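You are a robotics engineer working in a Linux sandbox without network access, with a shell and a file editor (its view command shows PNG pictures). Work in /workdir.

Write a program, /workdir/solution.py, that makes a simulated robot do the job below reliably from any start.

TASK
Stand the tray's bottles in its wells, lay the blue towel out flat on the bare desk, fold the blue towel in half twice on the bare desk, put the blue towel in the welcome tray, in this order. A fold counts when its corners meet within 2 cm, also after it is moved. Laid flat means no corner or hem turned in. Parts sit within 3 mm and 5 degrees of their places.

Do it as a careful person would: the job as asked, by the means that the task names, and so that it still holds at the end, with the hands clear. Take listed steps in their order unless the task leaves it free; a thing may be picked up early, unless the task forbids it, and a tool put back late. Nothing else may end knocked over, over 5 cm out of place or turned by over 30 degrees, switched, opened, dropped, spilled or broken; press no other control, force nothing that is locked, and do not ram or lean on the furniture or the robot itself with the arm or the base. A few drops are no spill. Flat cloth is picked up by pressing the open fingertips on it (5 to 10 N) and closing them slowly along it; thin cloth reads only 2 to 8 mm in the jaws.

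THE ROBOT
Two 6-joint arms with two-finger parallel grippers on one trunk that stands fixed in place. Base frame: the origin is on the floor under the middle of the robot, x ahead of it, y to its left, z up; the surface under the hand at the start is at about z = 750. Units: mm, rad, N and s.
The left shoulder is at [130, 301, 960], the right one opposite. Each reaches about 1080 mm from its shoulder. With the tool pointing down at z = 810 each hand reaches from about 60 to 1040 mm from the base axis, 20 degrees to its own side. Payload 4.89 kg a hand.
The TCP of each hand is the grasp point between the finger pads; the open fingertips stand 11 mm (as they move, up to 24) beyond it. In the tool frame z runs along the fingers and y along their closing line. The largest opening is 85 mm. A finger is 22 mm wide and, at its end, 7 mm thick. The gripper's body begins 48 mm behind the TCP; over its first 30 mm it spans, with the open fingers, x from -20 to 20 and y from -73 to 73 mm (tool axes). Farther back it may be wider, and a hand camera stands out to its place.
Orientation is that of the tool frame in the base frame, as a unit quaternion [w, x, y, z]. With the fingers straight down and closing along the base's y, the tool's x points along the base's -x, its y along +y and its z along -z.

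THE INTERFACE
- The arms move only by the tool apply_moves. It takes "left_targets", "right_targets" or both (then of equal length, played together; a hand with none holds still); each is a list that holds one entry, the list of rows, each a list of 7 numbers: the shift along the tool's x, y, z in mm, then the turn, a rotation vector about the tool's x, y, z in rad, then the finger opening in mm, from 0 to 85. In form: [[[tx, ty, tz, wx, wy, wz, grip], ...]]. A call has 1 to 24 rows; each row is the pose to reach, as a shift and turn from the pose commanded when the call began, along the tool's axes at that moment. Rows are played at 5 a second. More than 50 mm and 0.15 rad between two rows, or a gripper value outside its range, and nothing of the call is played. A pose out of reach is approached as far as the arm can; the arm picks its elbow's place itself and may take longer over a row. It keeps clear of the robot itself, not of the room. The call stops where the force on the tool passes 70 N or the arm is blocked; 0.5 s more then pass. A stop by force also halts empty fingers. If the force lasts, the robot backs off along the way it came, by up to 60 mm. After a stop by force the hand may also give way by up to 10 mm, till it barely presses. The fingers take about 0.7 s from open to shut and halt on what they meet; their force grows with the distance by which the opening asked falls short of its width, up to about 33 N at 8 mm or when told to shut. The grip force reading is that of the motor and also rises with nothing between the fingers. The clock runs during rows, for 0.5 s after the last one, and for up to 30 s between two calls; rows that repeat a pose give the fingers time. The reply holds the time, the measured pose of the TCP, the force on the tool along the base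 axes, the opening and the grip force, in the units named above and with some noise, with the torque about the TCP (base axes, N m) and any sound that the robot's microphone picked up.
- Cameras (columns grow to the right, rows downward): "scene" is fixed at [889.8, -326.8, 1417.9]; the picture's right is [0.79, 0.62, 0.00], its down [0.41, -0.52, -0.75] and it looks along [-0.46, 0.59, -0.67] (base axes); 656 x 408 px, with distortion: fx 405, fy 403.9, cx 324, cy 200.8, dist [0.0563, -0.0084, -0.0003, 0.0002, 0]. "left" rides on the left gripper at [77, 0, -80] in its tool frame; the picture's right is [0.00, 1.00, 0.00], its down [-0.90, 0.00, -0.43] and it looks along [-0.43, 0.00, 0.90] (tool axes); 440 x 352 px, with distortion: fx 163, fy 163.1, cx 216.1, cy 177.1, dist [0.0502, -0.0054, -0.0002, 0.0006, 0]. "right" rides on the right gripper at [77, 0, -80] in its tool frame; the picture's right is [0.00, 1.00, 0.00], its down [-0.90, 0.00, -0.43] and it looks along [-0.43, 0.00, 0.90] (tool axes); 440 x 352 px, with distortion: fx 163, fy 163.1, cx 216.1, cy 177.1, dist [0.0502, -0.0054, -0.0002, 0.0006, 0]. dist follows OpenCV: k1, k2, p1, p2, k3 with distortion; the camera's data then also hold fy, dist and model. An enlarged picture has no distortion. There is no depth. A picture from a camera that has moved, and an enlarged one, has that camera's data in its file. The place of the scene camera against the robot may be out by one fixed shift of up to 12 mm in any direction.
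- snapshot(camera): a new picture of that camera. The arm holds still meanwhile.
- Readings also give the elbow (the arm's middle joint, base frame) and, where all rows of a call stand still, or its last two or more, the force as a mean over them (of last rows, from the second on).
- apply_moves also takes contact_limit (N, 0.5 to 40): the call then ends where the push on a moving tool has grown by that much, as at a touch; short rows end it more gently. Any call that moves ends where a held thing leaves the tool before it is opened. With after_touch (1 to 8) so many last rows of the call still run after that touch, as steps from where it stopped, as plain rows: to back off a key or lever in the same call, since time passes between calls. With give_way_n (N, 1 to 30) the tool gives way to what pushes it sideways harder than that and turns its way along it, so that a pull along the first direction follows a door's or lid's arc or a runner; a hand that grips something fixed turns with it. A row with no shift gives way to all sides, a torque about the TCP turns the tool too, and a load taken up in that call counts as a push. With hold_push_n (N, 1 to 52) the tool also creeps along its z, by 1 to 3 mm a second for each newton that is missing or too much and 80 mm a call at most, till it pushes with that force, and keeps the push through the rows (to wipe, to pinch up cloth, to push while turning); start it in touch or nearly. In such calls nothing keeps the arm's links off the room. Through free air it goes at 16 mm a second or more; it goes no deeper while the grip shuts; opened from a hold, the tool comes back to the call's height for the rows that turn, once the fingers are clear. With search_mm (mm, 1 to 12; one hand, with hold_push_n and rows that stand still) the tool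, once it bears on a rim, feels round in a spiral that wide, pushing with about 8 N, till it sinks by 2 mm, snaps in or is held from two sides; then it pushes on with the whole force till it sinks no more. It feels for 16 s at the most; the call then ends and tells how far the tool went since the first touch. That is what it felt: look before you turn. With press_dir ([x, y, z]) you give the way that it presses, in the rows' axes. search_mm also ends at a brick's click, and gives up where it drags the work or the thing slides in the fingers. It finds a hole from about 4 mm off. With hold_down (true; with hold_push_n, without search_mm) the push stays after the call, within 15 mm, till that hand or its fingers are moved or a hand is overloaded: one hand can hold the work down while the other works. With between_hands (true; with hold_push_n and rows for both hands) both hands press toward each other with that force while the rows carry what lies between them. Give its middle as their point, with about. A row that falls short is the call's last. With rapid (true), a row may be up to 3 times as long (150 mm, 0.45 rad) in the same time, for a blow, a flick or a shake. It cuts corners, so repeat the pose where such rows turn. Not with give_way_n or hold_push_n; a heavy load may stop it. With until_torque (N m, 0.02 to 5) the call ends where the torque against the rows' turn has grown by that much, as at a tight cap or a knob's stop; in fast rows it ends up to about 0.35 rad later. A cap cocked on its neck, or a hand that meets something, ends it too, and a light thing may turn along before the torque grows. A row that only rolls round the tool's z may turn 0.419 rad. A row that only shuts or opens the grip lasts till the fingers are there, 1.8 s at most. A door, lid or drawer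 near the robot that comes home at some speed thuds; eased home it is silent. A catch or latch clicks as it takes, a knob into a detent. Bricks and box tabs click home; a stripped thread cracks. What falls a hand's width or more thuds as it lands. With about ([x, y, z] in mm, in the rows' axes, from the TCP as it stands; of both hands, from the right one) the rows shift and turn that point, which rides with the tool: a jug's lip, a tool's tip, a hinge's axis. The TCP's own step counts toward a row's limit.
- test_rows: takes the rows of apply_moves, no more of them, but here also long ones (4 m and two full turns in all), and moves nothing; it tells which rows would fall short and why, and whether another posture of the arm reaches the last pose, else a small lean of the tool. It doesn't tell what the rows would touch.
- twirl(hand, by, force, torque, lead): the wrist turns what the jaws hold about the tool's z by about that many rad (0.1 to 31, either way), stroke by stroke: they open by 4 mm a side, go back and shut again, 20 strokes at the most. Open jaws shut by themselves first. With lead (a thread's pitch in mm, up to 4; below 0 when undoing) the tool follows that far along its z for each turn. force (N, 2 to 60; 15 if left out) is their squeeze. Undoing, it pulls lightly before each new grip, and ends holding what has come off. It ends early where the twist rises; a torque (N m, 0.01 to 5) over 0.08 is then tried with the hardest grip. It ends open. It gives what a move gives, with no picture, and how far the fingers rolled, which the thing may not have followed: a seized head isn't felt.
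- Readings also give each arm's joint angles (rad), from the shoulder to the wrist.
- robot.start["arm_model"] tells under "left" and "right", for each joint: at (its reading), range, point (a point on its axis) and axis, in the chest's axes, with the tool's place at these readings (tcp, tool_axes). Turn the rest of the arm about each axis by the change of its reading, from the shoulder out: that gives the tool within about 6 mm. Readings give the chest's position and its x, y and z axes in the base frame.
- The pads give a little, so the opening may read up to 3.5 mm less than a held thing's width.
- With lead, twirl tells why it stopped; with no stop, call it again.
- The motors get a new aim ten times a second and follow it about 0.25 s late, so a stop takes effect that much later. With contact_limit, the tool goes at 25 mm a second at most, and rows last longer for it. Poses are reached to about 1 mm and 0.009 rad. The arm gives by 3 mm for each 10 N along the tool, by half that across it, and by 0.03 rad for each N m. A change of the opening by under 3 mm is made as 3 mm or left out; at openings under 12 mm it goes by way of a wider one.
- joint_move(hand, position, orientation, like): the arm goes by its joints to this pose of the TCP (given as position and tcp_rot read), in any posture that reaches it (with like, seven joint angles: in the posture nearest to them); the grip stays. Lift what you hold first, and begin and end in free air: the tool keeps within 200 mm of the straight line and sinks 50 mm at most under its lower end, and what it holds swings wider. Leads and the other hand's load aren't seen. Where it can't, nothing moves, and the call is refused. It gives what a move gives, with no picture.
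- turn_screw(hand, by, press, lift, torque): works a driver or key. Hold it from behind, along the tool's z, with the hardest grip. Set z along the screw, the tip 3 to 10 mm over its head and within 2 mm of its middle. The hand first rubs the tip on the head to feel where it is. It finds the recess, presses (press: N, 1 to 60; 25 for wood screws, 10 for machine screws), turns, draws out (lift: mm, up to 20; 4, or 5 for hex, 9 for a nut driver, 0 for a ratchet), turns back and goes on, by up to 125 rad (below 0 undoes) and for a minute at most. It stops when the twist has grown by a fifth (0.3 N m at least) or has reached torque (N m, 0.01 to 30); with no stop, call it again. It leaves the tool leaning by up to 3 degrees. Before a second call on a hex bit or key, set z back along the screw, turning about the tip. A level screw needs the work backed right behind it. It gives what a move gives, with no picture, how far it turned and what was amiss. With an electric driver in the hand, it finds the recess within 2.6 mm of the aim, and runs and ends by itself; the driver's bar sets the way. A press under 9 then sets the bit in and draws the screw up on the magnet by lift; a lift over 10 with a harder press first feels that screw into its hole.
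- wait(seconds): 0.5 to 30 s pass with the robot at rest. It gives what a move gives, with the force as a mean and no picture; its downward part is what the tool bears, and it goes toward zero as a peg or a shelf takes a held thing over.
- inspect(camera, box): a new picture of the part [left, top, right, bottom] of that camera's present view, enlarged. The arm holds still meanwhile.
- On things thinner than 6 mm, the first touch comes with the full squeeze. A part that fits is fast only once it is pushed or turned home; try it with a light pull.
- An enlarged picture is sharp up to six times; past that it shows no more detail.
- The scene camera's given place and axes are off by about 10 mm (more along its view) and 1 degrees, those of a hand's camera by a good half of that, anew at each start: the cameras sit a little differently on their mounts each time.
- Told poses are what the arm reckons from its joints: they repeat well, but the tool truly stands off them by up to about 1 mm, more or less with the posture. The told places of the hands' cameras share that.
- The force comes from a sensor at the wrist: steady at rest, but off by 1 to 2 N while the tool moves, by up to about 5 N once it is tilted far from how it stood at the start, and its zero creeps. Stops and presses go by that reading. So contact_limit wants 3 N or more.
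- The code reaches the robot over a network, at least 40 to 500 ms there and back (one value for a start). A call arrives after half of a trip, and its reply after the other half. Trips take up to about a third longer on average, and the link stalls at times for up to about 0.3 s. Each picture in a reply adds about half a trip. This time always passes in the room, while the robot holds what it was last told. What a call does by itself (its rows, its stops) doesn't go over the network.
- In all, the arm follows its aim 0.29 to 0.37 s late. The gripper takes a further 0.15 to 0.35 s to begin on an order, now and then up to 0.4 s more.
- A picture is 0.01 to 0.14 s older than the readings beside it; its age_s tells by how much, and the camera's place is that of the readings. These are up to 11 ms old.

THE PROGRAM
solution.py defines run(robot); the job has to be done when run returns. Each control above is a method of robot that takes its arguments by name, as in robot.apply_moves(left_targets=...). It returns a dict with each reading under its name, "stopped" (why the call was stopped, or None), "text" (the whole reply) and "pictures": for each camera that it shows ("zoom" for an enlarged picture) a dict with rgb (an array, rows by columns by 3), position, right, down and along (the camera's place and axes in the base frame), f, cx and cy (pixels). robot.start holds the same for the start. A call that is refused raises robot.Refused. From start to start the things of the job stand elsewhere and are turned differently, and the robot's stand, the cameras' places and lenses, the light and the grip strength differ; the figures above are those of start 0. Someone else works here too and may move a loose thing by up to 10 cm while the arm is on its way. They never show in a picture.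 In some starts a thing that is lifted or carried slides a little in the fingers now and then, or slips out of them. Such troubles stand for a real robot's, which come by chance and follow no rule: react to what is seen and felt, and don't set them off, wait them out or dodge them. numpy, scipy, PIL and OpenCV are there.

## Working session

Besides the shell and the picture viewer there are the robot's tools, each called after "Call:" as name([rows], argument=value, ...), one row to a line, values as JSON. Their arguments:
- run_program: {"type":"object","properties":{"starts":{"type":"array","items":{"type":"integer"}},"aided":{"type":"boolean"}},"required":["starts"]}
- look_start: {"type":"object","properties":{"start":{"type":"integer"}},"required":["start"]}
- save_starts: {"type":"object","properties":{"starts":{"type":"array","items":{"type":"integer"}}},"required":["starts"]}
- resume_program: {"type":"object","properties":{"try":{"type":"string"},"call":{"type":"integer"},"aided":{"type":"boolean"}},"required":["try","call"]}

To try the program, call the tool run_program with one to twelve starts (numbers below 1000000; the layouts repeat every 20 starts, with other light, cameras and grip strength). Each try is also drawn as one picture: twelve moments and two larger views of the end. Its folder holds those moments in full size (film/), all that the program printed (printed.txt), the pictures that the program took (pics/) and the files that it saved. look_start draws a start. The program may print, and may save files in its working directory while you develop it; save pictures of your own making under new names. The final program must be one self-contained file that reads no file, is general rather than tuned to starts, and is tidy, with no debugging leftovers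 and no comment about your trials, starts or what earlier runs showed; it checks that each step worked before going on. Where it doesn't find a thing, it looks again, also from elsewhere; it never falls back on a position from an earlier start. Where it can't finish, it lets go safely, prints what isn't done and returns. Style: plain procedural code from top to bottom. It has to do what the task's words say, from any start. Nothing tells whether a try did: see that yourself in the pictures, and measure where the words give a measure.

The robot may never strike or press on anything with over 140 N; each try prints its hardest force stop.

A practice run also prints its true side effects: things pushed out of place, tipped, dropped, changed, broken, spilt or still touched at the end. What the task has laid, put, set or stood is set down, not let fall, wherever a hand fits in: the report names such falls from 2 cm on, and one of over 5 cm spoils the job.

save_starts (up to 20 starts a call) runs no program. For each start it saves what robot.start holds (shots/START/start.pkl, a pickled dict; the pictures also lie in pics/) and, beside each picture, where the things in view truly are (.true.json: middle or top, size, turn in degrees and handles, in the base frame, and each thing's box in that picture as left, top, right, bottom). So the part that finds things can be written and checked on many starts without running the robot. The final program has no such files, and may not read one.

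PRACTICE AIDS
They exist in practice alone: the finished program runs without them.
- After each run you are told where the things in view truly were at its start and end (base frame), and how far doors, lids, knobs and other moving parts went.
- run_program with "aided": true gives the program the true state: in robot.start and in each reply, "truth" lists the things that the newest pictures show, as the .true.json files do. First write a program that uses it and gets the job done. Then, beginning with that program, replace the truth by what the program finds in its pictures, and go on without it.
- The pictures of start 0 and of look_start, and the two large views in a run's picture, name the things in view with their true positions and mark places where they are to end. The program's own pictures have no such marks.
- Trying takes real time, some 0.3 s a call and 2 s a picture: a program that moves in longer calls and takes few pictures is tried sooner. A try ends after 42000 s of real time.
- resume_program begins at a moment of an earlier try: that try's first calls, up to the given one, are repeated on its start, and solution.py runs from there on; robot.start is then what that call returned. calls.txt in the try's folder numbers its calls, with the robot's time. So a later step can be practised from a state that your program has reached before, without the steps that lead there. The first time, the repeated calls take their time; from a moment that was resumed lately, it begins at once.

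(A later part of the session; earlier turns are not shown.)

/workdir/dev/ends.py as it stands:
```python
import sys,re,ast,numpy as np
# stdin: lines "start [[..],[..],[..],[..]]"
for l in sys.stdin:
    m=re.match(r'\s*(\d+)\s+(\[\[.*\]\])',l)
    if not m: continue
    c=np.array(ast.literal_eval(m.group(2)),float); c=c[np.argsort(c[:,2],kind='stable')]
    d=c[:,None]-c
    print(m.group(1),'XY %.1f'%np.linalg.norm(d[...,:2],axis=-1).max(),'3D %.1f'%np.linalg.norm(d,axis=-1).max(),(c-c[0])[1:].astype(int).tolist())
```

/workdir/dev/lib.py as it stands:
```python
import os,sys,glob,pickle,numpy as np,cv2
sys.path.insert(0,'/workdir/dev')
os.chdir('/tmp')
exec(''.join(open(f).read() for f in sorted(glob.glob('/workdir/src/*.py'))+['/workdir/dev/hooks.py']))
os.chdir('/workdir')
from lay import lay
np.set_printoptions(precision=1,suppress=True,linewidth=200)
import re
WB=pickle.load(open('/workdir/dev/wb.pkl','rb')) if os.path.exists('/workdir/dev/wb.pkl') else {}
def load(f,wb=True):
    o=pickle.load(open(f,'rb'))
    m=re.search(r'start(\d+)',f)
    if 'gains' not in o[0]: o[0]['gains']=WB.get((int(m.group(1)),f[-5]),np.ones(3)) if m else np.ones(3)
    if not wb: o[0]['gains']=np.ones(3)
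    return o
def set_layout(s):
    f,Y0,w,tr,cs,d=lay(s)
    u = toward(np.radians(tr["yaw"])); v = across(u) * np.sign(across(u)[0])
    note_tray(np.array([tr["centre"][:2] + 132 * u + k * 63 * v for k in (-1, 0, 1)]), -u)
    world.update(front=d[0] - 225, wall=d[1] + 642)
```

Call:
run_program(starts=[607,617,618,608,602,603,604,605,610,612,613,615])

```text
start 607: the program ran to its end; ended at 904 s after 366 calls; force stops 0; side effects: none; picture: runs/104_start607/film.png
truly, at the start (base frame, mm): welcome tray middle [584.0, 155.0, 764.0], turned -91.0 degrees; mouthwash bottle middle [565.0, 260.0, 798.0], turned -91.0 degrees; mouthwash bottle middle [609.0, 187.0, 798.0], turned -91.0 degrees; mouthwash bottle middle [568.0, 116.0, 798.0], turned -91.0 degrees; blue towel middle [653.0, 527.0, 771.0], its own corners [[661.0, 571.0, 753.0], [729.0, 460.0, 753.0], [662.0, 410.0, 755.0], [546.0, 605.0, 753.0]], 30% lying open; bare desk top [665.0, 344.0, 750.0], turned -90.0 degrees; welcome tray top [584.0, 188.0, 756.0], turned -91.0 degrees
truly, at the end (base frame, mm): welcome tray middle [582.0, 153.0, 764.0], turned -90.0 degrees; mouthwash bottle middle [518.0, 21.0, 798.0], turned -92.0 degrees; mouthwash bottle middle [582.0, 21.0, 798.0], turned -92.0 degrees; mouthwash bottle middle [646.0, 21.0, 798.0], turned -100.0 degrees; blue towel middle [579.0, 196.0, 768.0], its own corners [[645.0, 291.0, 776.0], [639.0, 296.0, 759.0], [643.0, 296.0, 766.0], [638.0, 300.0, 770.0]], 26% lying open; bare desk top [665.0, 344.0, 750.0], turned -90.0 degrees; welcome tray top [582.0, 186.0, 756.0], turned -90.0 degrees; white box middle [863.0, 100.0, 825.0], turned -93.0 degrees
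Setback: stopped in row 1 (left hand): the held thing left the tool; the commanded pose is now the measured one
Setback: stopped in row 1 (right hand): the held thing left the tool; the commanded pose is now the measured one
Setback: stopped in row 1 (right hand): the held thing left the tool; the commanded pose is now the measured one
Done.

start 617: the program ran to its end; ended at 715 s after 334 calls; force stops 0; side effects: none; picture: runs/104_start617/film.png
truly, at the start (base frame, mm): welcome tray middle [580.0, 159.0, 764.0], turned 94.0 degrees; mouthwash bottle middle [607.0, 55.0, 798.0], turned 94.0 degrees; mouthwash bottle middle [557.0, 124.0, 798.0], turned 94.0 degrees; mouthwash bottle middle [592.0, 199.0, 798.0], turned 94.0 degrees; blue towel middle [618.0, 460.0, 771.0], its own corners [[625.0, 508.0, 753.0], [696.0, 398.0, 753.0], [622.0, 340.0, 755.0], [516.0, 547.0, 753.0]], 29% lying open; bare desk top [665.0, 294.0, 750.0], turned -90.0 degrees; welcome tray top [582.0, 126.0, 756.0], turned 94.0 degrees; white box middle [863.0, 50.0, 825.0], turned -93.0 degrees
truly, at the end (base frame, mm): welcome tray middle [580.0, 159.0, 764.0], turned 94.0 degrees; mouthwash bottle middle [507.0, 286.0, 798.0], turned 98.0 degrees; mouthwash bottle middle [571.0, 291.0, 798.0], turned 97.0 degrees; mouthwash bottle middle [635.0, 295.0, 798.0], turned 90.0 degrees; blue towel middle [579.0, 139.0, 769.0], its own corners [[647.0, 241.0, 765.0], [645.0, 230.0, 773.0], [642.0, 234.0, 778.0], [644.0, 236.0, 759.0]], 26% lying open; bare desk top [665.0, 294.0, 750.0], turned -90.0 degrees; welcome tray top [582.0, 126.0, 756.0], turned 94.0 degrees; white box middle [863.0, 50.0, 825.0], turned -93.0 degrees
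Done.

start 618: the program ran to its end; ended at 478 s after 225 calls; force stops 0; side effects: none; picture: runs/104_start618/film.png
truly, at the start (base frame, mm): welcome tray middle [558.0, -6.0, 764.0], turned 93.0 degrees; mouthwash bottle middle [583.0, -110.0, 798.0], turned 93.0 degrees; mouthwash bottle middle [534.0, -40.0, 798.0], turned 93.0 degrees; mouthwash bottle middle [571.0, 34.0, 798.0], turned 93.0 degrees; blue towel middle [585.0, 377.0, 771.0], its own corners [[588.0, 424.0, 753.0], [656.0, 312.0, 753.0], [591.0, 261.0, 754.0], [476.0, 460.0, 753.0]], 28% lying open; bare desk top [615.0, 194.0, 750.0], turned -90.0 degrees; welcome tray top [559.0, -39.0, 756.0], turned 93.0 degrees; white box middle [812.0, -50.0, 825.0], turned -93.0 degrees
truly, at the end (base frame, mm): welcome tray middle [558.0, -6.0, 764.0], turned 93.0 degrees; mouthwash bottle middle [487.0, 122.0, 798.0], turned 97.0 degrees; mouthwash bottle middle [551.0, 126.0, 798.0], turned 97.0 degrees; mouthwash bottle middle [615.0, 128.0, 798.0], turned 84.0 degrees; blue towel middle [558.0, -26.0, 770.0], its own corners [[622.0, 71.0, 759.0], [612.0, 77.0, 779.0], [621.0, 72.0, 771.0], [619.0, 77.0, 765.0]], 25% lying open; bare desk top [615.0, 194.0, 750.0], turned -90.0 degrees; welcome tray top [559.0, -39.0, 756.0], turned 93.0 degrees; white box middle [812.0, -50.0, 825.0], turned -93.0 degrees
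Done.

start 608: the program ran to its end; ended at 702 s after 291 calls; force stops 0; side effects: none; picture: runs/104_start608/film.png
truly, at the start (base frame, mm): welcome tray middle [587.0, 2.0, 764.0], turned -92.0 degrees; mouthwash bottle middle [570.0, 108.0, 798.0], turned -92.0 degrees; mouthwash bottle middle [613.0, 35.0, 798.0], turned -92.0 degrees; mouthwash bottle middle [571.0, -36.0, 798.0], turned -92.0 degrees; blue towel middle [620.0, 375.0, 772.0], its own corners [[626.0, 423.0, 753.0], [694.0, 312.0, 753.0], [633.0, 253.0, 771.0], [517.0, 467.0, 753.0]], 30% lying open; bare desk top [665.0, 194.0, 750.0], turned -90.0 degrees; welcome tray top [588.0, 35.0, 756.0], turned -92.0 degrees; white box middle [862.0, -50.0, 825.0], turned -93.0 degrees
truly, at the end (base frame, mm): welcome tray middle [587.0, 3.0, 764.0], turned -92.0 degrees; mouthwash bottle middle [518.0, -127.0, 798.0], turned -95.0 degrees; mouthwash bottle middle [582.0, -129.0, 798.0], turned -96.0 degrees; mouthwash bottle middle [646.0, -131.0, 798.0], turned -95.0 degrees; blue towel middle [587.0, 50.0, 769.0], its own corners [[658.0, 145.0, 760.0], [668.0, 142.0, 771.0], [658.0, 134.0, 775.0], [644.0, 147.0, 759.0]], 27% lying open; bare desk top [665.0, 194.0, 750.0], turned -90.0 degrees; welcome tray top [588.0, 36.0, 756.0], turned -92.0 degrees; white box middle [862.0, -50.0, 825.0], turned -93.0 degrees
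Setback: the corners of the first fold do not meet
Done.

start 602: the program ran to its end; ended at 497 s after 234 calls; force stops 0; side effects: none; picture: runs/104_start602/film.png
truly, at the start (base frame, mm): welcome tray middle [623.0, 103.0, 764.0], turned -93.0 degrees; mouthwash bottle middle [609.0, 209.0, 798.0], turned -93.0 degrees; mouthwash bottle middle [650.0, 135.0, 798.0], turned -93.0 degrees; mouthwash bottle middle [606.0, 65.0, 798.0], turned -93.0 degrees; blue towel middle [659.0, 470.0, 771.0], its own corners [[663.0, 517.0, 753.0], [739.0, 413.0, 753.0], [665.0, 345.0, 756.0], [552.0, 554.0, 753.0]], 30% lying open; bare desk top [715.0, 294.0, 750.0], turned -90.0 degrees; welcome tray top [625.0, 136.0, 756.0], turned -93.0 degrees
truly, at the end (base frame, mm): welcome tray middle [623.0, 103.0, 764.0], turned -93.0 degrees; mouthwash bottle middle [552.0, -25.0, 798.0], turned -97.0 degrees; mouthwash bottle middle [616.0, -28.0, 798.0], turned -98.0 degrees; mouthwash bottle middle [680.0, -32.0, 798.0], turned -96.0 degrees; blue towel middle [627.0, 144.0, 768.0], its own corners [[698.0, 237.0, 759.0], [701.0, 228.0, 777.0], [693.0, 235.0, 772.0], [704.0, 236.0, 764.0]], 26% lying open; bare desk top [715.0, 294.0, 750.0], turned -90.0 degrees; welcome tray top [625.0, 136.0, 756.0], turned -93.0 degrees; white box middle [913.0, 50.0, 825.0], turned -93.0 degrees
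Done.

start 603: the program ran to its end; ended at 574 s after 231 calls; force stops 0; side effects: none; picture: runs/104_start603/film.png
truly, at the start (base frame, mm): welcome tray middle [647.0, 2.0, 764.0], turned -94.0 degrees; mouthwash bottle middle [633.0, 108.0, 798.0], turned -94.0 degrees; mouthwash bottle middle [673.0, 34.0, 798.0], turned -94.0 degrees; mouthwash bottle middle [629.0, -36.0, 798.0], turned -94.0 degrees; blue towel middle [664.0, 366.0, 770.0], its own corners [[672.0, 411.0, 753.0], [738.0, 304.0, 753.0], [665.0, 242.0, 761.0], [562.0, 442.0, 753.0]], 30% lying open; bare desk top [715.0, 194.0, 750.0], turned -90.0 degrees; welcome tray top [649.0, 35.0, 756.0], turned -94.0 degrees
truly, at the end (base frame, mm): welcome tray middle [647.0, 2.0, 764.0], turned -94.0 degrees; mouthwash bottle middle [574.0, -125.0, 798.0], turned -98.0 degrees; mouthwash bottle middle [638.0, -129.0, 798.0], turned -99.0 degrees; mouthwash bottle middle [702.0, -133.0, 798.0], turned -97.0 degrees; blue towel middle [650.0, 46.0, 769.0], its own corners [[720.0, 139.0, 759.0], [719.0, 136.0, 779.0], [727.0, 132.0, 771.0], [725.0, 139.0, 765.0]], 25% lying open; bare desk top [715.0, 194.0, 750.0], turned -90.0 degrees; welcome tray top [649.0, 35.0, 756.0], turned -94.0 degrees; white box middle [912.0, -50.0, 825.0], turned -93.0 degrees
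Done.

start 604: the program ran to its end; ended at 529 s after 227 calls; force stops 0; side effects: none; picture: runs/104_start604/film.png
truly, at the start (base frame, mm): welcome tray middle [575.0, 53.0, 764.0], turned -89.0 degrees; mouthwash bottle middle [552.0, 158.0, 798.0], turned -89.0 degrees; mouthwash bottle middle [599.0, 87.0, 798.0], turned -89.0 degrees; mouthwash bottle middle [561.0, 14.0, 798.0], turned -89.0 degrees; blue towel middle [635.0, 427.0, 771.0], its own corners [[638.0, 474.0, 753.0], [706.0, 362.0, 753.0], [641.0, 311.0, 754.0], [526.0, 510.0, 753.0]], 28% lying open; bare desk top [665.0, 244.0, 750.0], turned -90.0 degrees; welcome tray top [574.0, 86.0, 756.0], turned -89.0 degrees; white box middle [862.0, 0.0, 825.0], turned -93.0 degrees
truly, at the end (base frame, mm): welcome tray middle [575.0, 53.0, 764.0], turned -89.0 degrees; mouthwash bottle middle [515.0, -80.0, 798.0], turned -87.0 degrees; mouthwash bottle middle [579.0, -78.0, 798.0], turned -88.0 degrees; mouthwash bottle middle [643.0, -77.0, 798.0], turned -97.0 degrees; blue towel middle [576.0, 95.0, 769.0], its own corners [[640.0, 194.0, 759.0], [642.0, 187.0, 779.0], [642.0, 184.0, 771.0], [647.0, 195.0, 765.0]], 26% lying open; bare desk top [665.0, 244.0, 750.0], turned -90.0 degrees; welcome tray top [574.0, 86.0, 756.0], turned -89.0 degrees; white box middle [862.0, 0.0, 825.0], turned -93.0 degrees
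Done.

start 605: the program ran to its end; ended at 471 s after 230 calls; force stops 0; side effects: none; picture: runs/104_start605/film.png
truly, at the start (base frame, mm): welcome tray middle [583.0, 102.0, 764.0], turned -92.0 degrees; mouthwash bottle middle [566.0, 208.0, 798.0], turned -92.0 degrees; mouthwash bottle middle [609.0, 134.0, 798.0], turned -92.0 degrees; mouthwash bottle middle [567.0, 64.0, 798.0], turned -92.0 degrees; blue towel middle [609.0, 477.0, 771.0], its own corners [[613.0, 524.0, 753.0], [680.0, 412.0, 753.0], [613.0, 358.0, 755.0], [502.0, 563.0, 753.0]], 29% lying open; bare desk top [665.0, 294.0, 750.0], turned -90.0 degrees; welcome tray top [584.0, 135.0, 756.0], turned -92.0 degrees; white box middle [863.0, 50.0, 825.0], turned -93.0 degrees
truly, at the end (base frame, mm): welcome tray middle [583.0, 102.0, 764.0], turned -92.0 degrees; mouthwash bottle middle [515.0, -27.0, 798.0], turned -96.0 degrees; mouthwash bottle middle [578.0, -30.0, 798.0], turned -95.0 degrees; mouthwash bottle middle [643.0, -31.0, 798.0], turned -103.0 degrees; blue towel middle [588.0, 143.0, 769.0], its own corners [[660.0, 234.0, 759.0], [665.0, 223.0, 777.0], [664.0, 229.0, 771.0], [668.0, 234.0, 764.0]], 26% lying open; bare desk top [665.0, 294.0, 750.0], turned -90.0 degrees; welcome tray top [584.0, 135.0, 756.0], turned -92.0 degrees; white box middle [863.0, 50.0, 825.0], turned -93.0 degrees
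Done.

start 610: the program ran to its end; ended at 507 s after 208 calls; force stops 0; side effects: none; picture: runs/104_start610/film.png
truly, at the start (base frame, mm): welcome tray middle [641.0, 37.0, 764.0], turned -94.0 degrees; mouthwash bottle middle [628.0, 143.0, 798.0], turned -94.0 degrees; mouthwash bottle middle [668.0, 68.0, 798.0], turned -94.0 degrees; mouthwash bottle middle [623.0, -1.0, 798.0], turned -94.0 degrees; blue towel middle [680.0, 340.0, 770.0], its own corners [[684.0, 387.0, 753.0], [760.0, 283.0, 753.0], [686.0, 214.0, 756.0], [574.0, 422.0, 753.0]], 30% lying open; bare desk top [715.0, 144.0, 750.0], turned -90.0 degrees; welcome tray top [643.0, 70.0, 756.0], turned -94.0 degrees; white box middle [912.0, -100.0, 825.0], turned -93.0 degrees
truly, at the end (base frame, mm): welcome tray middle [641.0, 37.0, 764.0], turned -94.0 degrees; mouthwash bottle middle [568.0, -90.0, 798.0], turned -100.0 degrees; mouthwash bottle middle [632.0, -94.0, 798.0], turned -87.0 degrees; mouthwash bottle middle [695.0, -99.0, 798.0], turned -99.0 degrees; blue towel middle [642.0, 80.0, 768.0], its own corners [[711.0, 175.0, 760.0], [711.0, 169.0, 780.0], [713.0, 172.0, 771.0], [715.0, 175.0, 765.0]], 25% lying open; bare desk top [715.0, 144.0, 750.0], turned -90.0 degrees; welcome tray top [643.0, 70.0, 756.0], turned -94.0 degrees; white box middle [912.0, -100.0, 825.0], turned -93.0 degrees
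Done.

start 612: the program ran to its end; ended at 505 s after 230 calls; force stops 0; side effects: none; picture: runs/104_start612/film.png
truly, at the start (base frame, mm): welcome tray middle [568.0, 104.0, 764.0], turned -91.0 degrees; mouthwash bottle middle [549.0, 209.0, 798.0], turned -91.0 degrees; mouthwash bottle middle [593.0, 137.0, 798.0], turned -91.0 degrees; mouthwash bottle middle [552.0, 65.0, 798.0], turned -91.0 degrees; blue towel middle [591.0, 472.0, 771.0], its own corners [[595.0, 518.0, 753.0], [672.0, 414.0, 753.0], [604.0, 350.0, 756.0], [484.0, 551.0, 753.0]], 29% lying open; bare desk top [665.0, 294.0, 750.0], turned -90.0 degrees; welcome tray top [568.0, 137.0, 756.0], turned -91.0 degrees; white box middle [863.0, 50.0, 825.0], turned -93.0 degrees
truly, at the end (base frame, mm): welcome tray middle [568.0, 104.0, 764.0], turned -91.0 degrees; mouthwash bottle middle [501.0, -27.0, 798.0], turned -93.0 degrees; mouthwash bottle middle [565.0, -28.0, 798.0], turned -93.0 degrees; mouthwash bottle middle [629.0, -29.0, 798.0], turned -101.0 degrees; blue towel middle [571.0, 147.0, 769.0], its own corners [[638.0, 243.0, 759.0], [641.0, 236.0, 778.0], [648.0, 235.0, 770.0], [646.0, 243.0, 765.0]], 26% lying open; bare desk top [665.0, 294.0, 750.0], turned -90.0 degrees; welcome tray top [568.0, 137.0, 756.0], turned -91.0 degrees; white box middle [863.0, 50.0, 825.0], turned -93.0 degrees
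Done.

start 613: the program ran to its end; ended at 478 s after 224 calls; force stops 0; side effects: none; picture: runs/104_start613/film.png
truly, at the start (base frame, mm): welcome tray middle [517.0, 40.0, 764.0], turned -90.0 degrees; mouthwash bottle middle [496.0, 145.0, 798.0], turned -90.0 degrees; mouthwash bottle middle [542.0, 73.0, 798.0], turned -90.0 degrees; mouthwash bottle middle [502.0, 1.0, 798.0], turned -90.0 degrees; blue towel middle [605.0, 416.0, 771.0], its own corners [[613.0, 463.0, 753.0], [676.0, 350.0, 754.0], [613.0, 300.0, 755.0], [508.0, 508.0, 753.0]], 30% lying open; bare desk top [615.0, 244.0, 750.0], turned -90.0 degrees; welcome tray top [517.0, 73.0, 756.0], turned -90.0 degrees
truly, at the end (base frame, mm): welcome tray middle [517.0, 40.0, 764.0], turned -90.0 degrees; mouthwash bottle middle [453.0, -92.0, 798.0], turned -91.0 degrees; mouthwash bottle middle [517.0, -92.0, 798.0], turned -90.0 degrees; mouthwash bottle middle [582.0, -91.0, 798.0], turned -99.0 degrees; blue towel middle [518.0, 93.0, 768.0], its own corners [[583.0, 189.0, 759.0], [584.0, 182.0, 778.0], [584.0, 188.0, 771.0], [585.0, 197.0, 763.0]], 27% lying open; bare desk top [615.0, 244.0, 750.0], turned -90.0 degrees; welcome tray top [517.0, 73.0, 756.0], turned -90.0 degrees; white box middle [812.0, 0.0, 825.0], turned -93.0 degrees
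Done.

start 615: the program ran to its end; ended at 493 s after 225 calls; force stops 0; side effects: none; picture: runs/104_start615/film.png
truly, at the start (base frame, mm): welcome tray middle [552.0, 69.0, 764.0], turned -93.0 degrees; mouthwash bottle middle [537.0, 175.0, 798.0], turned -93.0 degrees; mouthwash bottle middle [579.0, 101.0, 798.0], turned -93.0 degrees; mouthwash bottle middle [536.0, 31.0, 798.0], turned -93.0 degrees; blue towel middle [599.0, 383.0, 770.0], its own corners [[608.0, 431.0, 753.0], [671.0, 322.0, 754.0], [608.0, 260.0, 757.0], [505.0, 478.0, 753.0]], 31% lying open; bare desk top [615.0, 194.0, 750.0], turned -90.0 degrees; welcome tray top [554.0, 102.0, 756.0], turned -93.0 degrees; white box middle [812.0, -50.0, 825.0], turned -93.0 degrees
truly, at the end (base frame, mm): welcome tray middle [552.0, 69.0, 764.0], turned -93.0 degrees; mouthwash bottle middle [483.0, -59.0, 798.0], turned -98.0 degrees; mouthwash bottle middle [546.0, -63.0, 798.0], turned -86.0 degrees; mouthwash bottle middle [610.0, -65.0, 798.0], turned -97.0 degrees; blue towel middle [552.0, 112.0, 768.0], its own corners [[618.0, 208.0, 759.0], [620.0, 202.0, 777.0], [625.0, 206.0, 770.0], [625.0, 208.0, 765.0]], 26% lying open; bare desk top [615.0, 194.0, 750.0], turned -90.0 degrees; welcome tray top [554.0, 102.0, 756.0], turned -93.0 degrees; white box middle [812.0, -50.0, 825.0], turned -93.0 degrees
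Done.
```

```bash
cd /workdir && cat > dev/ends_104.txt <<'E'
607 [[645.0, 291.0, 776.0], [639.0, 296.0, 759.0], [643.0, 296.0, 766.0], [638.0, 300.0, 770.0]]
617 [[647.0, 241.0, 765.0], [645.0, 230.0, 773.0], [642.0, 234.0, 778.0], [644.0, 236.0, 759.0]]
618 [[622.0, 71.0, 759.0], [612.0, 77.0, 779.0], [621.0, 72.0, 771.0], [619.0, 77.0, 765.0]]
608 [[658.0, 145.0, 760.0], [668.0, 142.0, 771.0], [658.0, 134.0, 775.0], [644.0, 147.0, 759.0]]
602 [[698.0, 237.0, 759.0], [701.0, 228.0, 777.0], [693.0, 235.0, 772.0], [704.0, 236.0, 764.0]]
603 [[720.0, 139.0, 759.0], [719.0, 136.0, 779.0], [727.0, 132.0, 771.0], [725.0, 139.0, 765.0]]
604 [[640.0, 194.0, 759.0], [642.0, 187.0, 779.0], [642.0, 184.0, 771.0], [647.0, 195.0, 765.0]]
605 [[660.0, 234.0, 759.0], [665.0, 223.0, 777.0], [664.0, 229.0, 771.0], [668.0, 234.0, 764.0]]
610 [[711.0, 175.0, 760.0], [711.0, 169.0, 780.0], [713.0, 172.0, 771.0], [715.0, 175.0, 765.0]]
612 [[638.0, 243.0, 759.0], [641.0, 236.0, 778.0], [648.0, 235.0, 770.0], [646.0, 243.0, 765.0]]
613 [[583.0, 189.0, 759.0], [584.0, 182.0, 778.0], [584.0, 188.0, 771.0], [585.0, 197.0, 763.0]]
615 [[618.0, 208.0, 759.0], [620.0, 202.0, 777.0], [625.0, 206.0, 770.0], [625.0, 208.0, 765.0]]
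E
python3 dev/ends.py < dev/ends_104.txt; ls runs/104_start608/pics | wc -l; python3 dev/seq.py runs/104_start608 24 a; cat dev/seq.py
```

```text
607 XY 11.4 3D 18.7 [[4, 0, 7], [-1, 4, 11], [6, -5, 17]]
617 XY 11.2 3D 19.2 [[3, 5, 6], [1, -6, 14], [-2, -2, 19]]
618 XY 11.7 3D 23.2 [[-3, 6, 6], [-1, 1, 12], [-10, 6, 20]]
608 XY 24.5 3D 27.3 [[14, -2, 1], [24, -5, 12], [14, -13, 16]]
602 XY 11.0 3D 20.3 [[6, -1, 5], [-5, -2, 13], [3, -9, 18]]
603 XY 9.9 3D 20.2 [[5, 0, 6], [7, -7, 12], [-1, -3, 20]]
604 XY 12.1 3D 21.3 [[7, 1, 6], [2, -10, 12], [2, -7, 20]]
605 XY 12.1 3D 21.7 [[8, 0, 5], [4, -5, 12], [5, -11, 18]]
610 XY 7.2 3D 20.9 [[4, 0, 5], [2, -3, 11], [0, -6, 20]]
612 XY 12.8 3D 20.5 [[8, 0, 6], [10, -8, 11], [3, -7, 19]]
613 XY 15.0 3D 21.2 [[2, 8, 4], [1, -1, 12], [1, -7, 19]]
615 XY 7.8 3D 19.1 [[7, 0, 6], [7, -2, 11], [2, -6, 18]]
130
import sys,glob,numpy as np,cv2
d=sys.argv[1]; n=int(sys.argv[2]); tiles=[]
for f in sorted(glob.glob(f'/workdir/runs/{d}/pics/*_zoom.png'))[-n:]:
    t=cv2.resize(cv2.imread(f),(480,384),interpolation=cv2.INTER_CUBIC); t=np.clip(t*(150/np.percentile(t,90)),0,255).astype(np.uint8)
    cv2.putText(t,f[-12:-9],(5,20),0,0.7,(255,255,255),2); tiles.append(t)
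while len(tiles)%4: tiles.append(tiles[0]*0)
cv2.imwrite('/workdir/view/'+(sys.argv[3] if len(sys.argv)>3 else 'a')+'.png',np.vstack([np.hstack(tiles[i:i+4]) for i in range(0,len(tiles),4)]))Traceback (most recent call last):
  File "/workdir/dev/seq.py", line 7, in <module>
    cv2.imwrite('/workdir/view/'+(sys.argv[3] if len(sys.argv)>3 else 'a')+'.png',np.vstack([np.hstack(tiles[i:i+4]) for i in range(0,len(tiles),4)]))
                                                                                  ~~~~~~~~~^^^^^^^^^^^^^^^^^^^^^^^^^^^^^^^^^^^^^^^^^^^^^^^^^^^^^^^^^^
    return _nx.concatenate(arrs, 0, dtype=dtype, casting=casting)
           ~~~~~~~~~~~~~~~^^^^^^^^^^^^^^^^^^^^^^^^^^^^^^^^^^^^^^^
ValueError: need at least one array to concatenate
```

View /workdir/view/a.png

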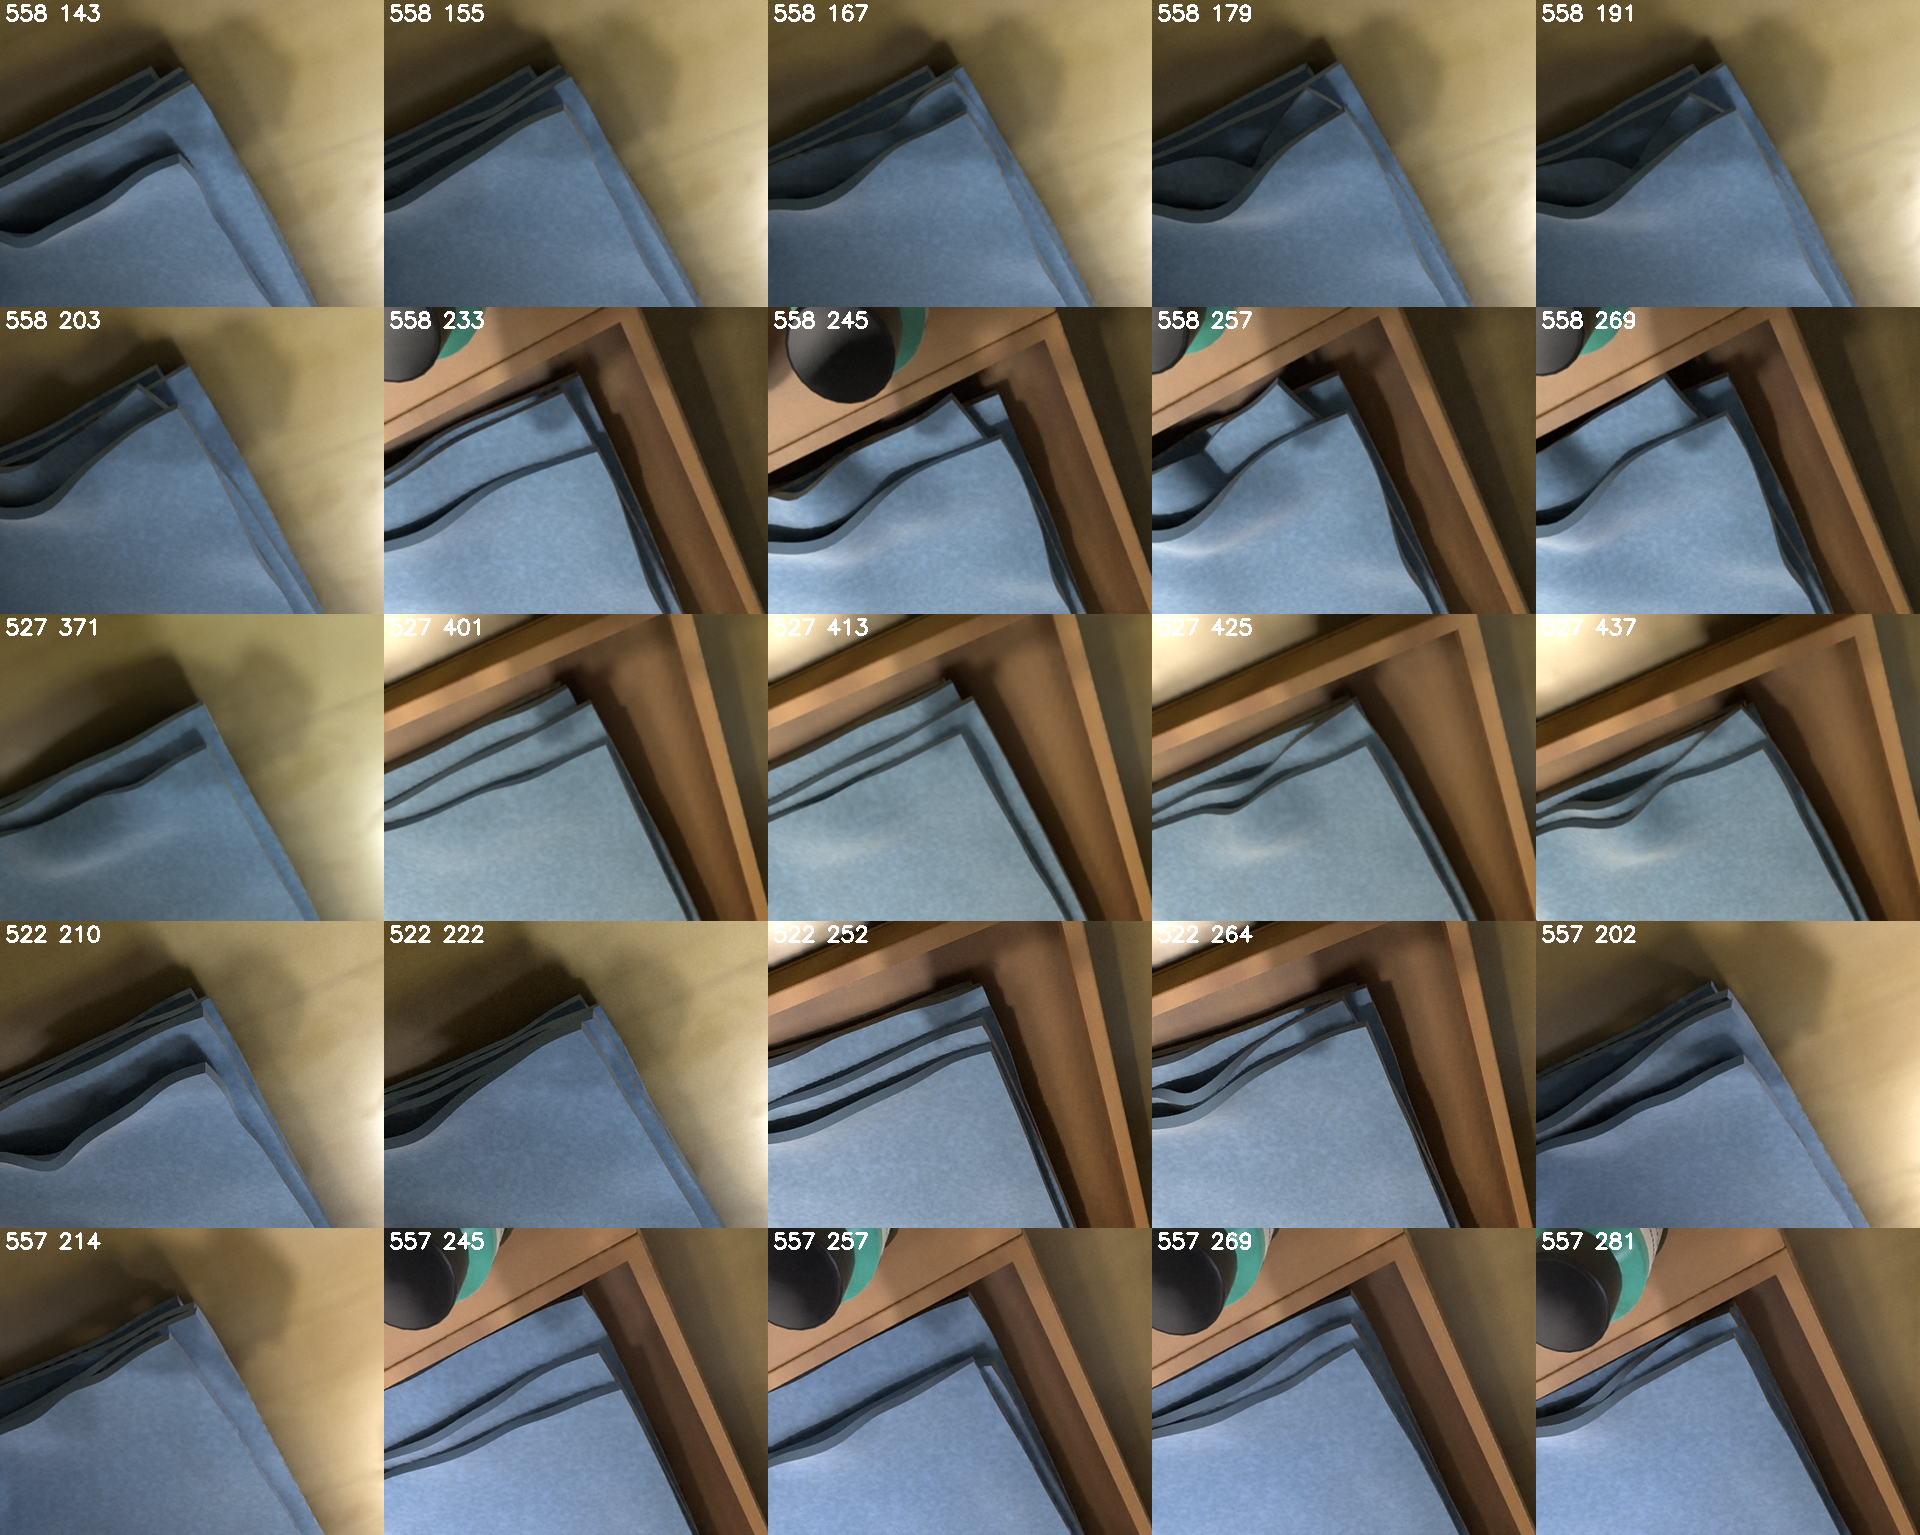

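```bash
cd /workdir && python3 dev/seq.py 104_start608 24 a
```

```text
(no output)
```

View /workdir/view/a.png

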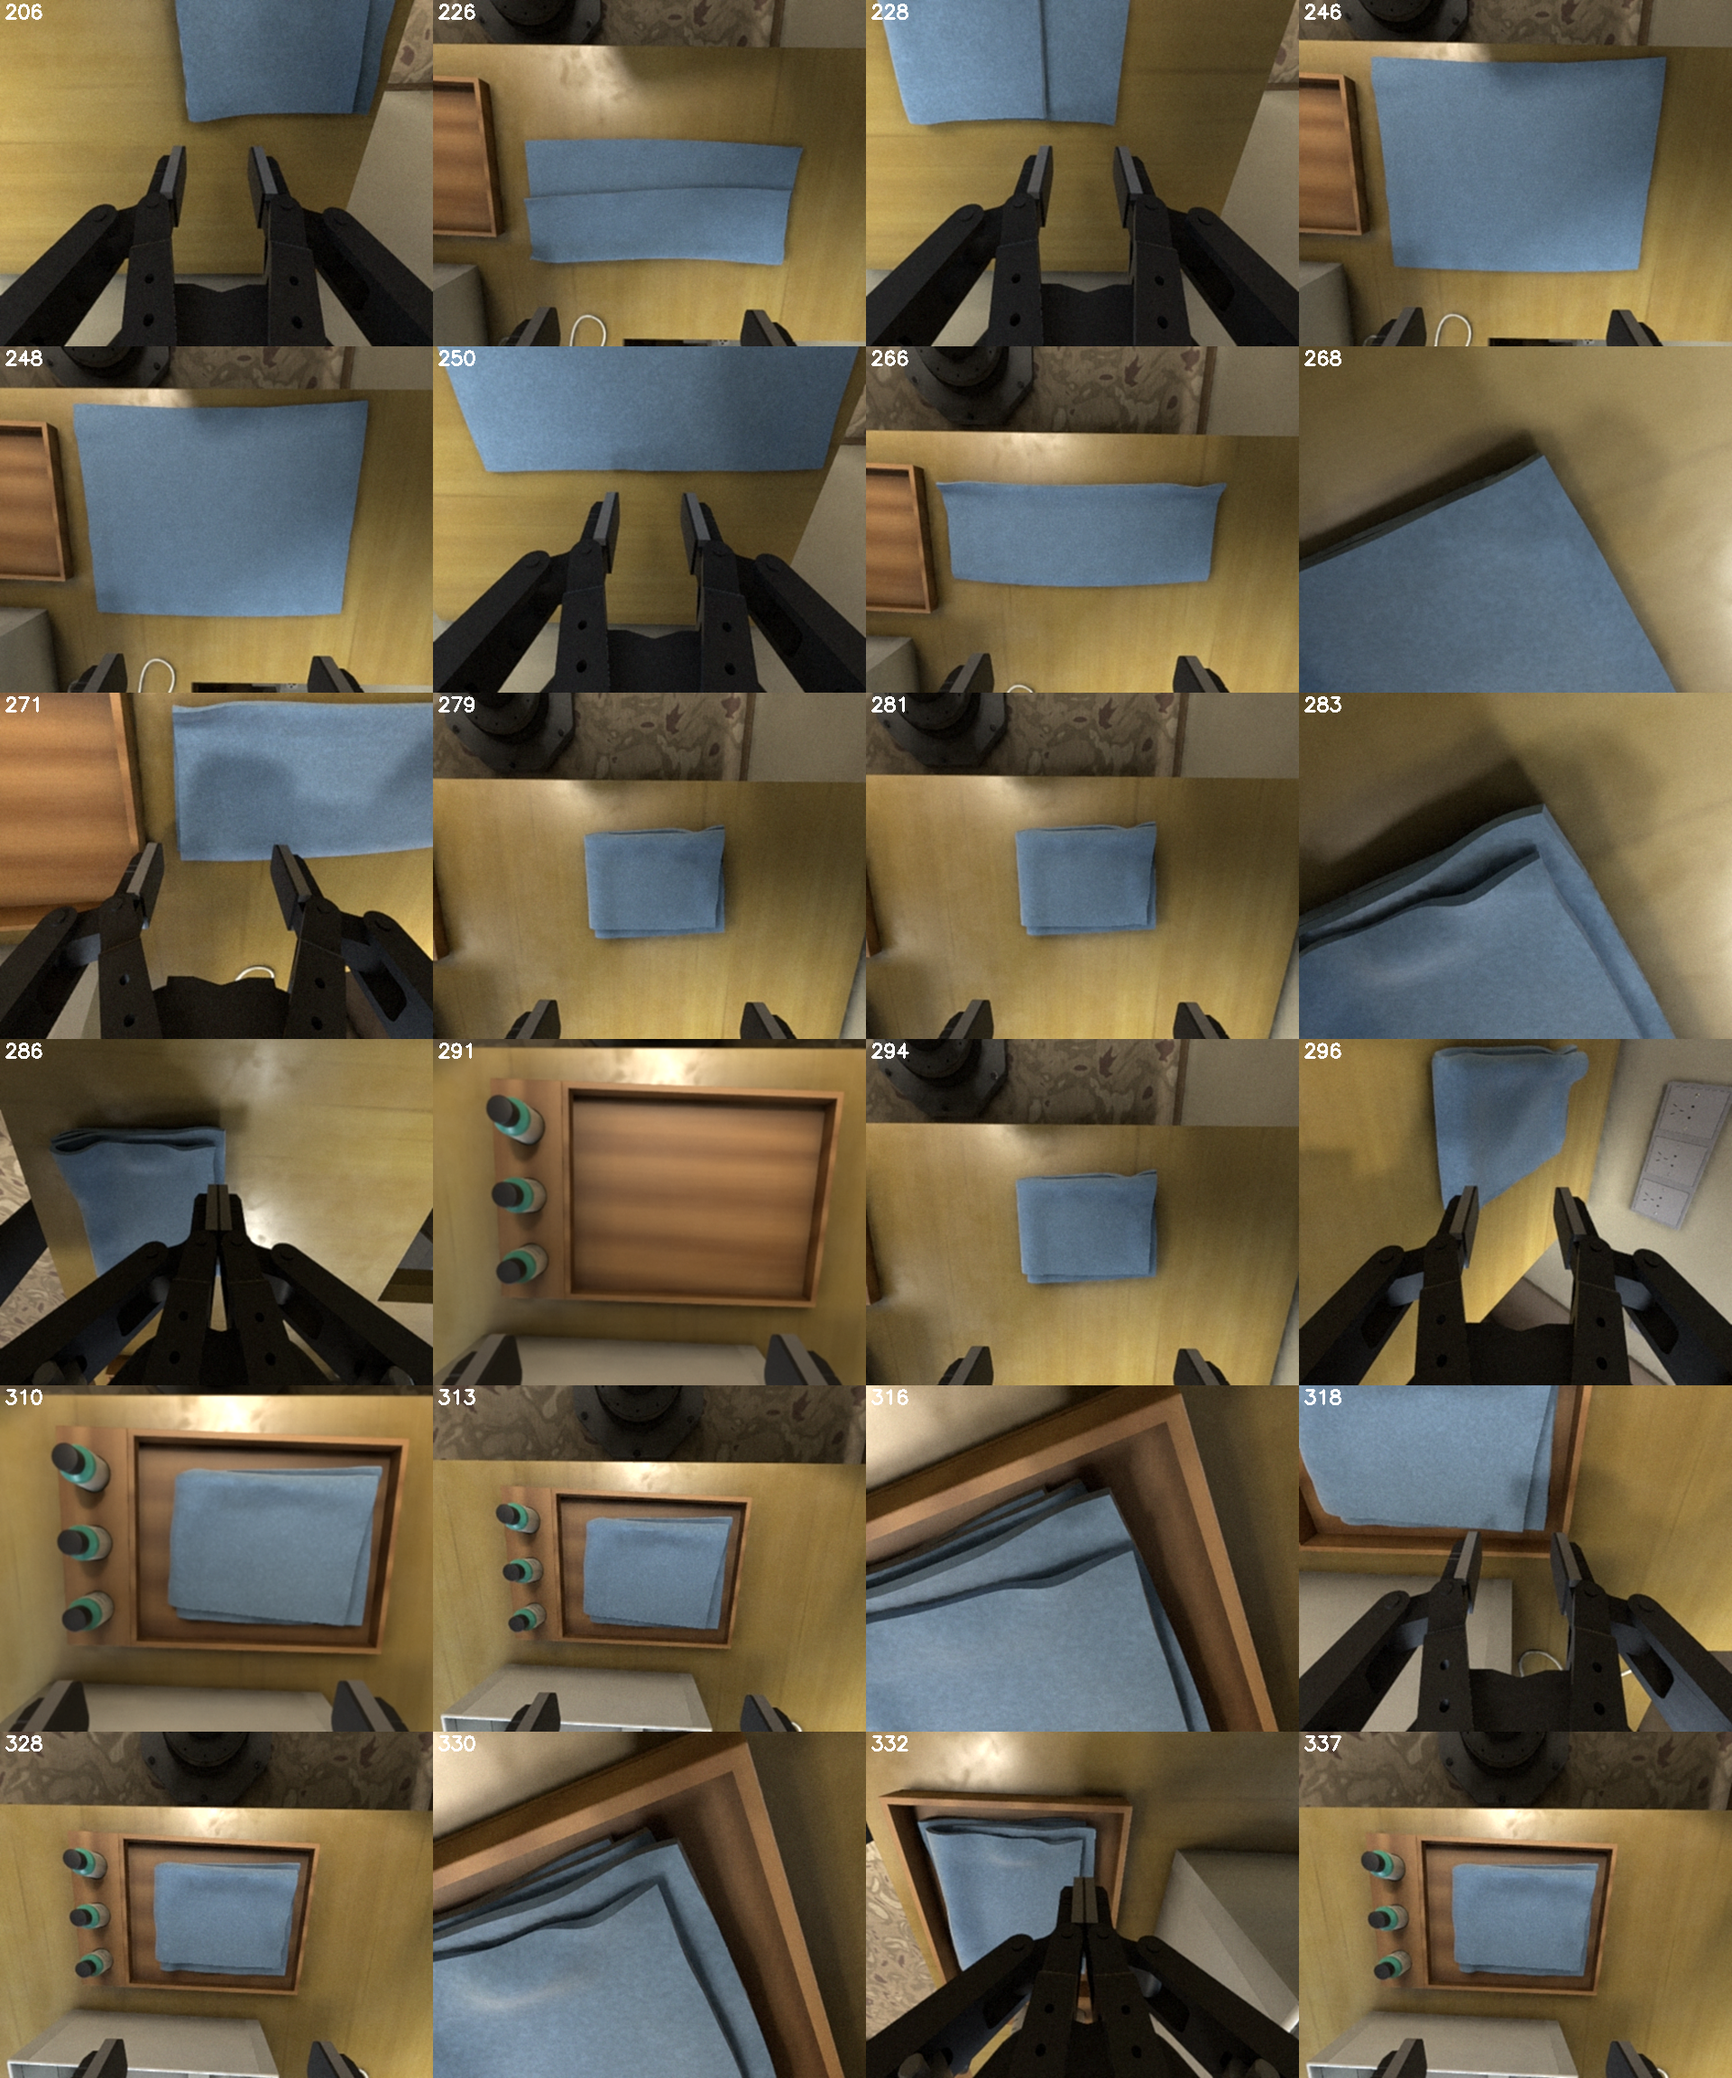

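```bash
cd /workdir && cat dev/folds.py | sed -n 1,14p; grep -n "def dev_strip" -A14 dev/*.py; grep -h "FOLD1\|STRIP\|flat?" runs/103*/log.txt | grep -B1 FOLD1 | cut -c1-260 | head -60; cat dev/f1.py
```

```text
def cview(tag, corner, way, z, yaw):
    look_at("left", at(corner - 15 * way - [15, 0], z), 190, 55, yaw, -0.28)
    log("CV", tag, D["n"] - 1, *np.round(corner, 1), *np.round(way, 4), z)

def dev_strip(outline):
    fold_report("FOLD1", outline, toward(np.pi / 2))
    if P.get("f1"):
        first, last = far_corners(outline)
        way = unit(last - first)
        cview("f1r", first, -way, DESK + 8, 2.2)
        cview("f1l", last, way, DESK + 8, -2.0)

def dev_stack(base, top, way, floor):
dev/folds.py:6:def dev_strip(outline):
dev/folds.py-7-    fold_report("FOLD1", outline, toward(np.pi / 2))
dev/folds.py-8-    if P.get("f1"):
dev/folds.py-9-        first, last = far_corners(outline)
dev/folds.py-10-        way = unit(last - first)
dev/folds.py-11-        cview("f1r", first, -way, DESK + 8, 2.2)
dev/folds.py-12-        cview("f1l", last, way, DESK + 8, -2.0)
dev/folds.py-13-
dev/folds.py-14-def dev_stack(base, top, way, floor):
dev/folds.py-15-    A = np.c_[way, across(way)]
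dev/folds.py-16-    out = ""
dev/folds.py-17-    if truth("blue towel"):
dev/folds.py-18-        c = np.array(truth("blue towel")[0]["own_corners"]); c = c[np.argsort(c[:, 2])]
dev/folds.py-19-        out = f"true {((c[:, :2] - base) @ A).round().astype(int).tolist()} z {(c[:, 2] - floor).round().astype(int).tolist()} XY {norm(c[:, None, :2] - c[:, :2]).max():.0f} 3D {norm(c[:, None] - c).max():.0f}"
dev/folds.py-20-    log("STACK", ((top - base) @ A).round().astype(int).tolist(), out)
367 flat? [398. 288. 389. 295.] 9 0.968
404 FOLD1 call 194 len 397 widths [143, 148, 150] sides [398, 143, 400, 149] area 0.495 top-bottom [0, -7] [-3, -5] z [3, 3, 7, 8]
--
280 flat? [399. 292. 387. 294.] 7 0.986
321 FOLD1 call 144 len 400 widths [143, 150, 152] sides [404, 141, 403, 150] area 0.504 top-bottom [0, -5] [-1, -5] z [3, 3, 8, 9]
--
760 flat? [386. 293. 399. 293.] 6 0.985
805 FOLD1 call 339 len 400 widths [145, 151, 141] sides [400, 136, 403, 144] area 0.499 top-bottom [-5, 1] [-2, -9] z [3, 3, 7, 9]
--
508 flat? [385. 290. 400. 296.] 6 0.98
558 FOLD1 call 220 len 398 widths [146, 148, 145] sides [401, 146, 402, 143] area 0.495 top-bottom [-1, -6] [-3, 9] z [3, 5, 10, 13]
--
897 flat? [391. 295. 402. 298.] 7 0.99
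938 FOLD1 call 355 len 400 widths [148, 150, 152] sides [401, 145, 404, 149] area 0.504 top-bottom [0, -8] [-1, -5] z [3, 3, 7, 10]
--
280 flat? [400. 294. 387. 294.] 7 0.982
320 FOLD1 call 143 len 401 widths [145, 151, 145] sides [403, 143, 409, 143] area 0.502 top-bottom [0, -5] [-1, -5] z [3, 3, 8, 8]
--
1070 flat? [386. 293. 401. 297.] 7 0.984
1113 FOLD1 call 433 len 396 widths [143, 150, 146] sides [403, 143, 396, 142] area 0.491 top-bottom [2, -9] [2, 11] z [3, 3, 7, 10]
--
454 flat? [388. 292. 400. 292.] 7 0.986
492 FOLD1 call 193 len 399 widths [144, 151, 149] sides [402, 147, 406, 142] area 0.502 top-bottom [1, -6] [1, -9] z [3, 3, 7, 8]
--
383 flat? [397. 289. 390. 293.] 9 0.968
424 FOLD1 call 183 len 396 widths [139, 150, 146] sides [403, 138, 400, 141] area 0.488 top-bottom [0, -6] [-1, -5] z [3, 4, 9, 10]
--
410 flat? [391. 287. 396. 294.] 6 0.968
460 FOLD1 call 183 len 394 widths [143, 146, 141] sides [407, 136, 399, 131] area 0.481 top-bottom [0, -10] [0, -10] z [3, 4, 5, 8]
--
825 flat? [394. 293. 391. 292.] 10 0.976
872 FOLD1 call 352 len 399 widths [149, 148, 140] sides [404, 149, 392, 139] area 0.493 top-bottom [2, -7] [-16, 51] z [3, 3, 3, 11]
--
223 flat? [397. 289. 388. 292.] 12 0.977
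264 FOLD1 call 126 len 397 widths [142, 152, 148] sides [401, 138, 405, 140] area 0.498 top-bottom [0, -13] [-3, -10] z [3, 5, 7, 8]
--
350 flat? [398. 292. 389. 293.] 8 0.976
394 FOLD1 call 186 len 398 widths [150, 149, 139] sides [400, 137, 406, 148] area 0.496 top-bottom [0, -6] [-2, -5] z [3, 3, 7, 12]
--
248 flat? [395. 291. 387. 290.] 13 0.973
290 FOLD1 call 126 len 395 widths [146, 151, 147] sides [401, 135, 401, 141] area 0.495 top-bottom [-1, -13] [-5, -10] z [3, 5, 5, 13]
exec(open('/workdir/dev/lib.py').read())
import ast
rows=[]
for d in sorted(glob.glob('runs/0[4-9]*')+glob.glob('runs/1*')):
    if not os.path.exists(d+'/log.txt'): continue
    for l in open(d+'/log.txt'):
        m=re.search(r'FOLD1 call (\d+).*top-bottom (\[.*?\]) (\[.*?\])',l)
        if not m: continue
        n=int(m.group(1)); off=[ast.literal_eval(m.group(k))[1] for k in (2,3)]
        fs=[f for f in sorted(glob.glob(d+'/*_l.pkl'),key=lambda f:int(os.path.basename(f)[:-6])) if int(os.path.basename(f)[:-6])<n-3]
        if not fs: continue
        pic,tr,hd,w=load(fs[-1])
        T=[t for t in tr if t['name']=='blue towel']
        if not T or 'outline' not in w: continue
        c=np.array(T[0]['own_corners'])[:,:2]; oc=as_rectangle(w['outline'])[0]
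        for k,h in enumerate(('right','left')):
            tip=(hd[h]['p']+tip_length(36)*hd[h]['R'][:,2])[:2]
            out=[]
            for cc in (c,oc):
                e=cc[np.argsort(cc[:,1])][2*k:2*k+2]; e=e[np.argsort(e[:,0])]; u=unit(e[1]-e[0])
                out+=[(tip-e[0])@u,(e[1]-tip)@u]
            rows.append((*np.round(out,1).tolist(),off[k],h,d[5:]))
for r in sorted(rows): print(*r)
```

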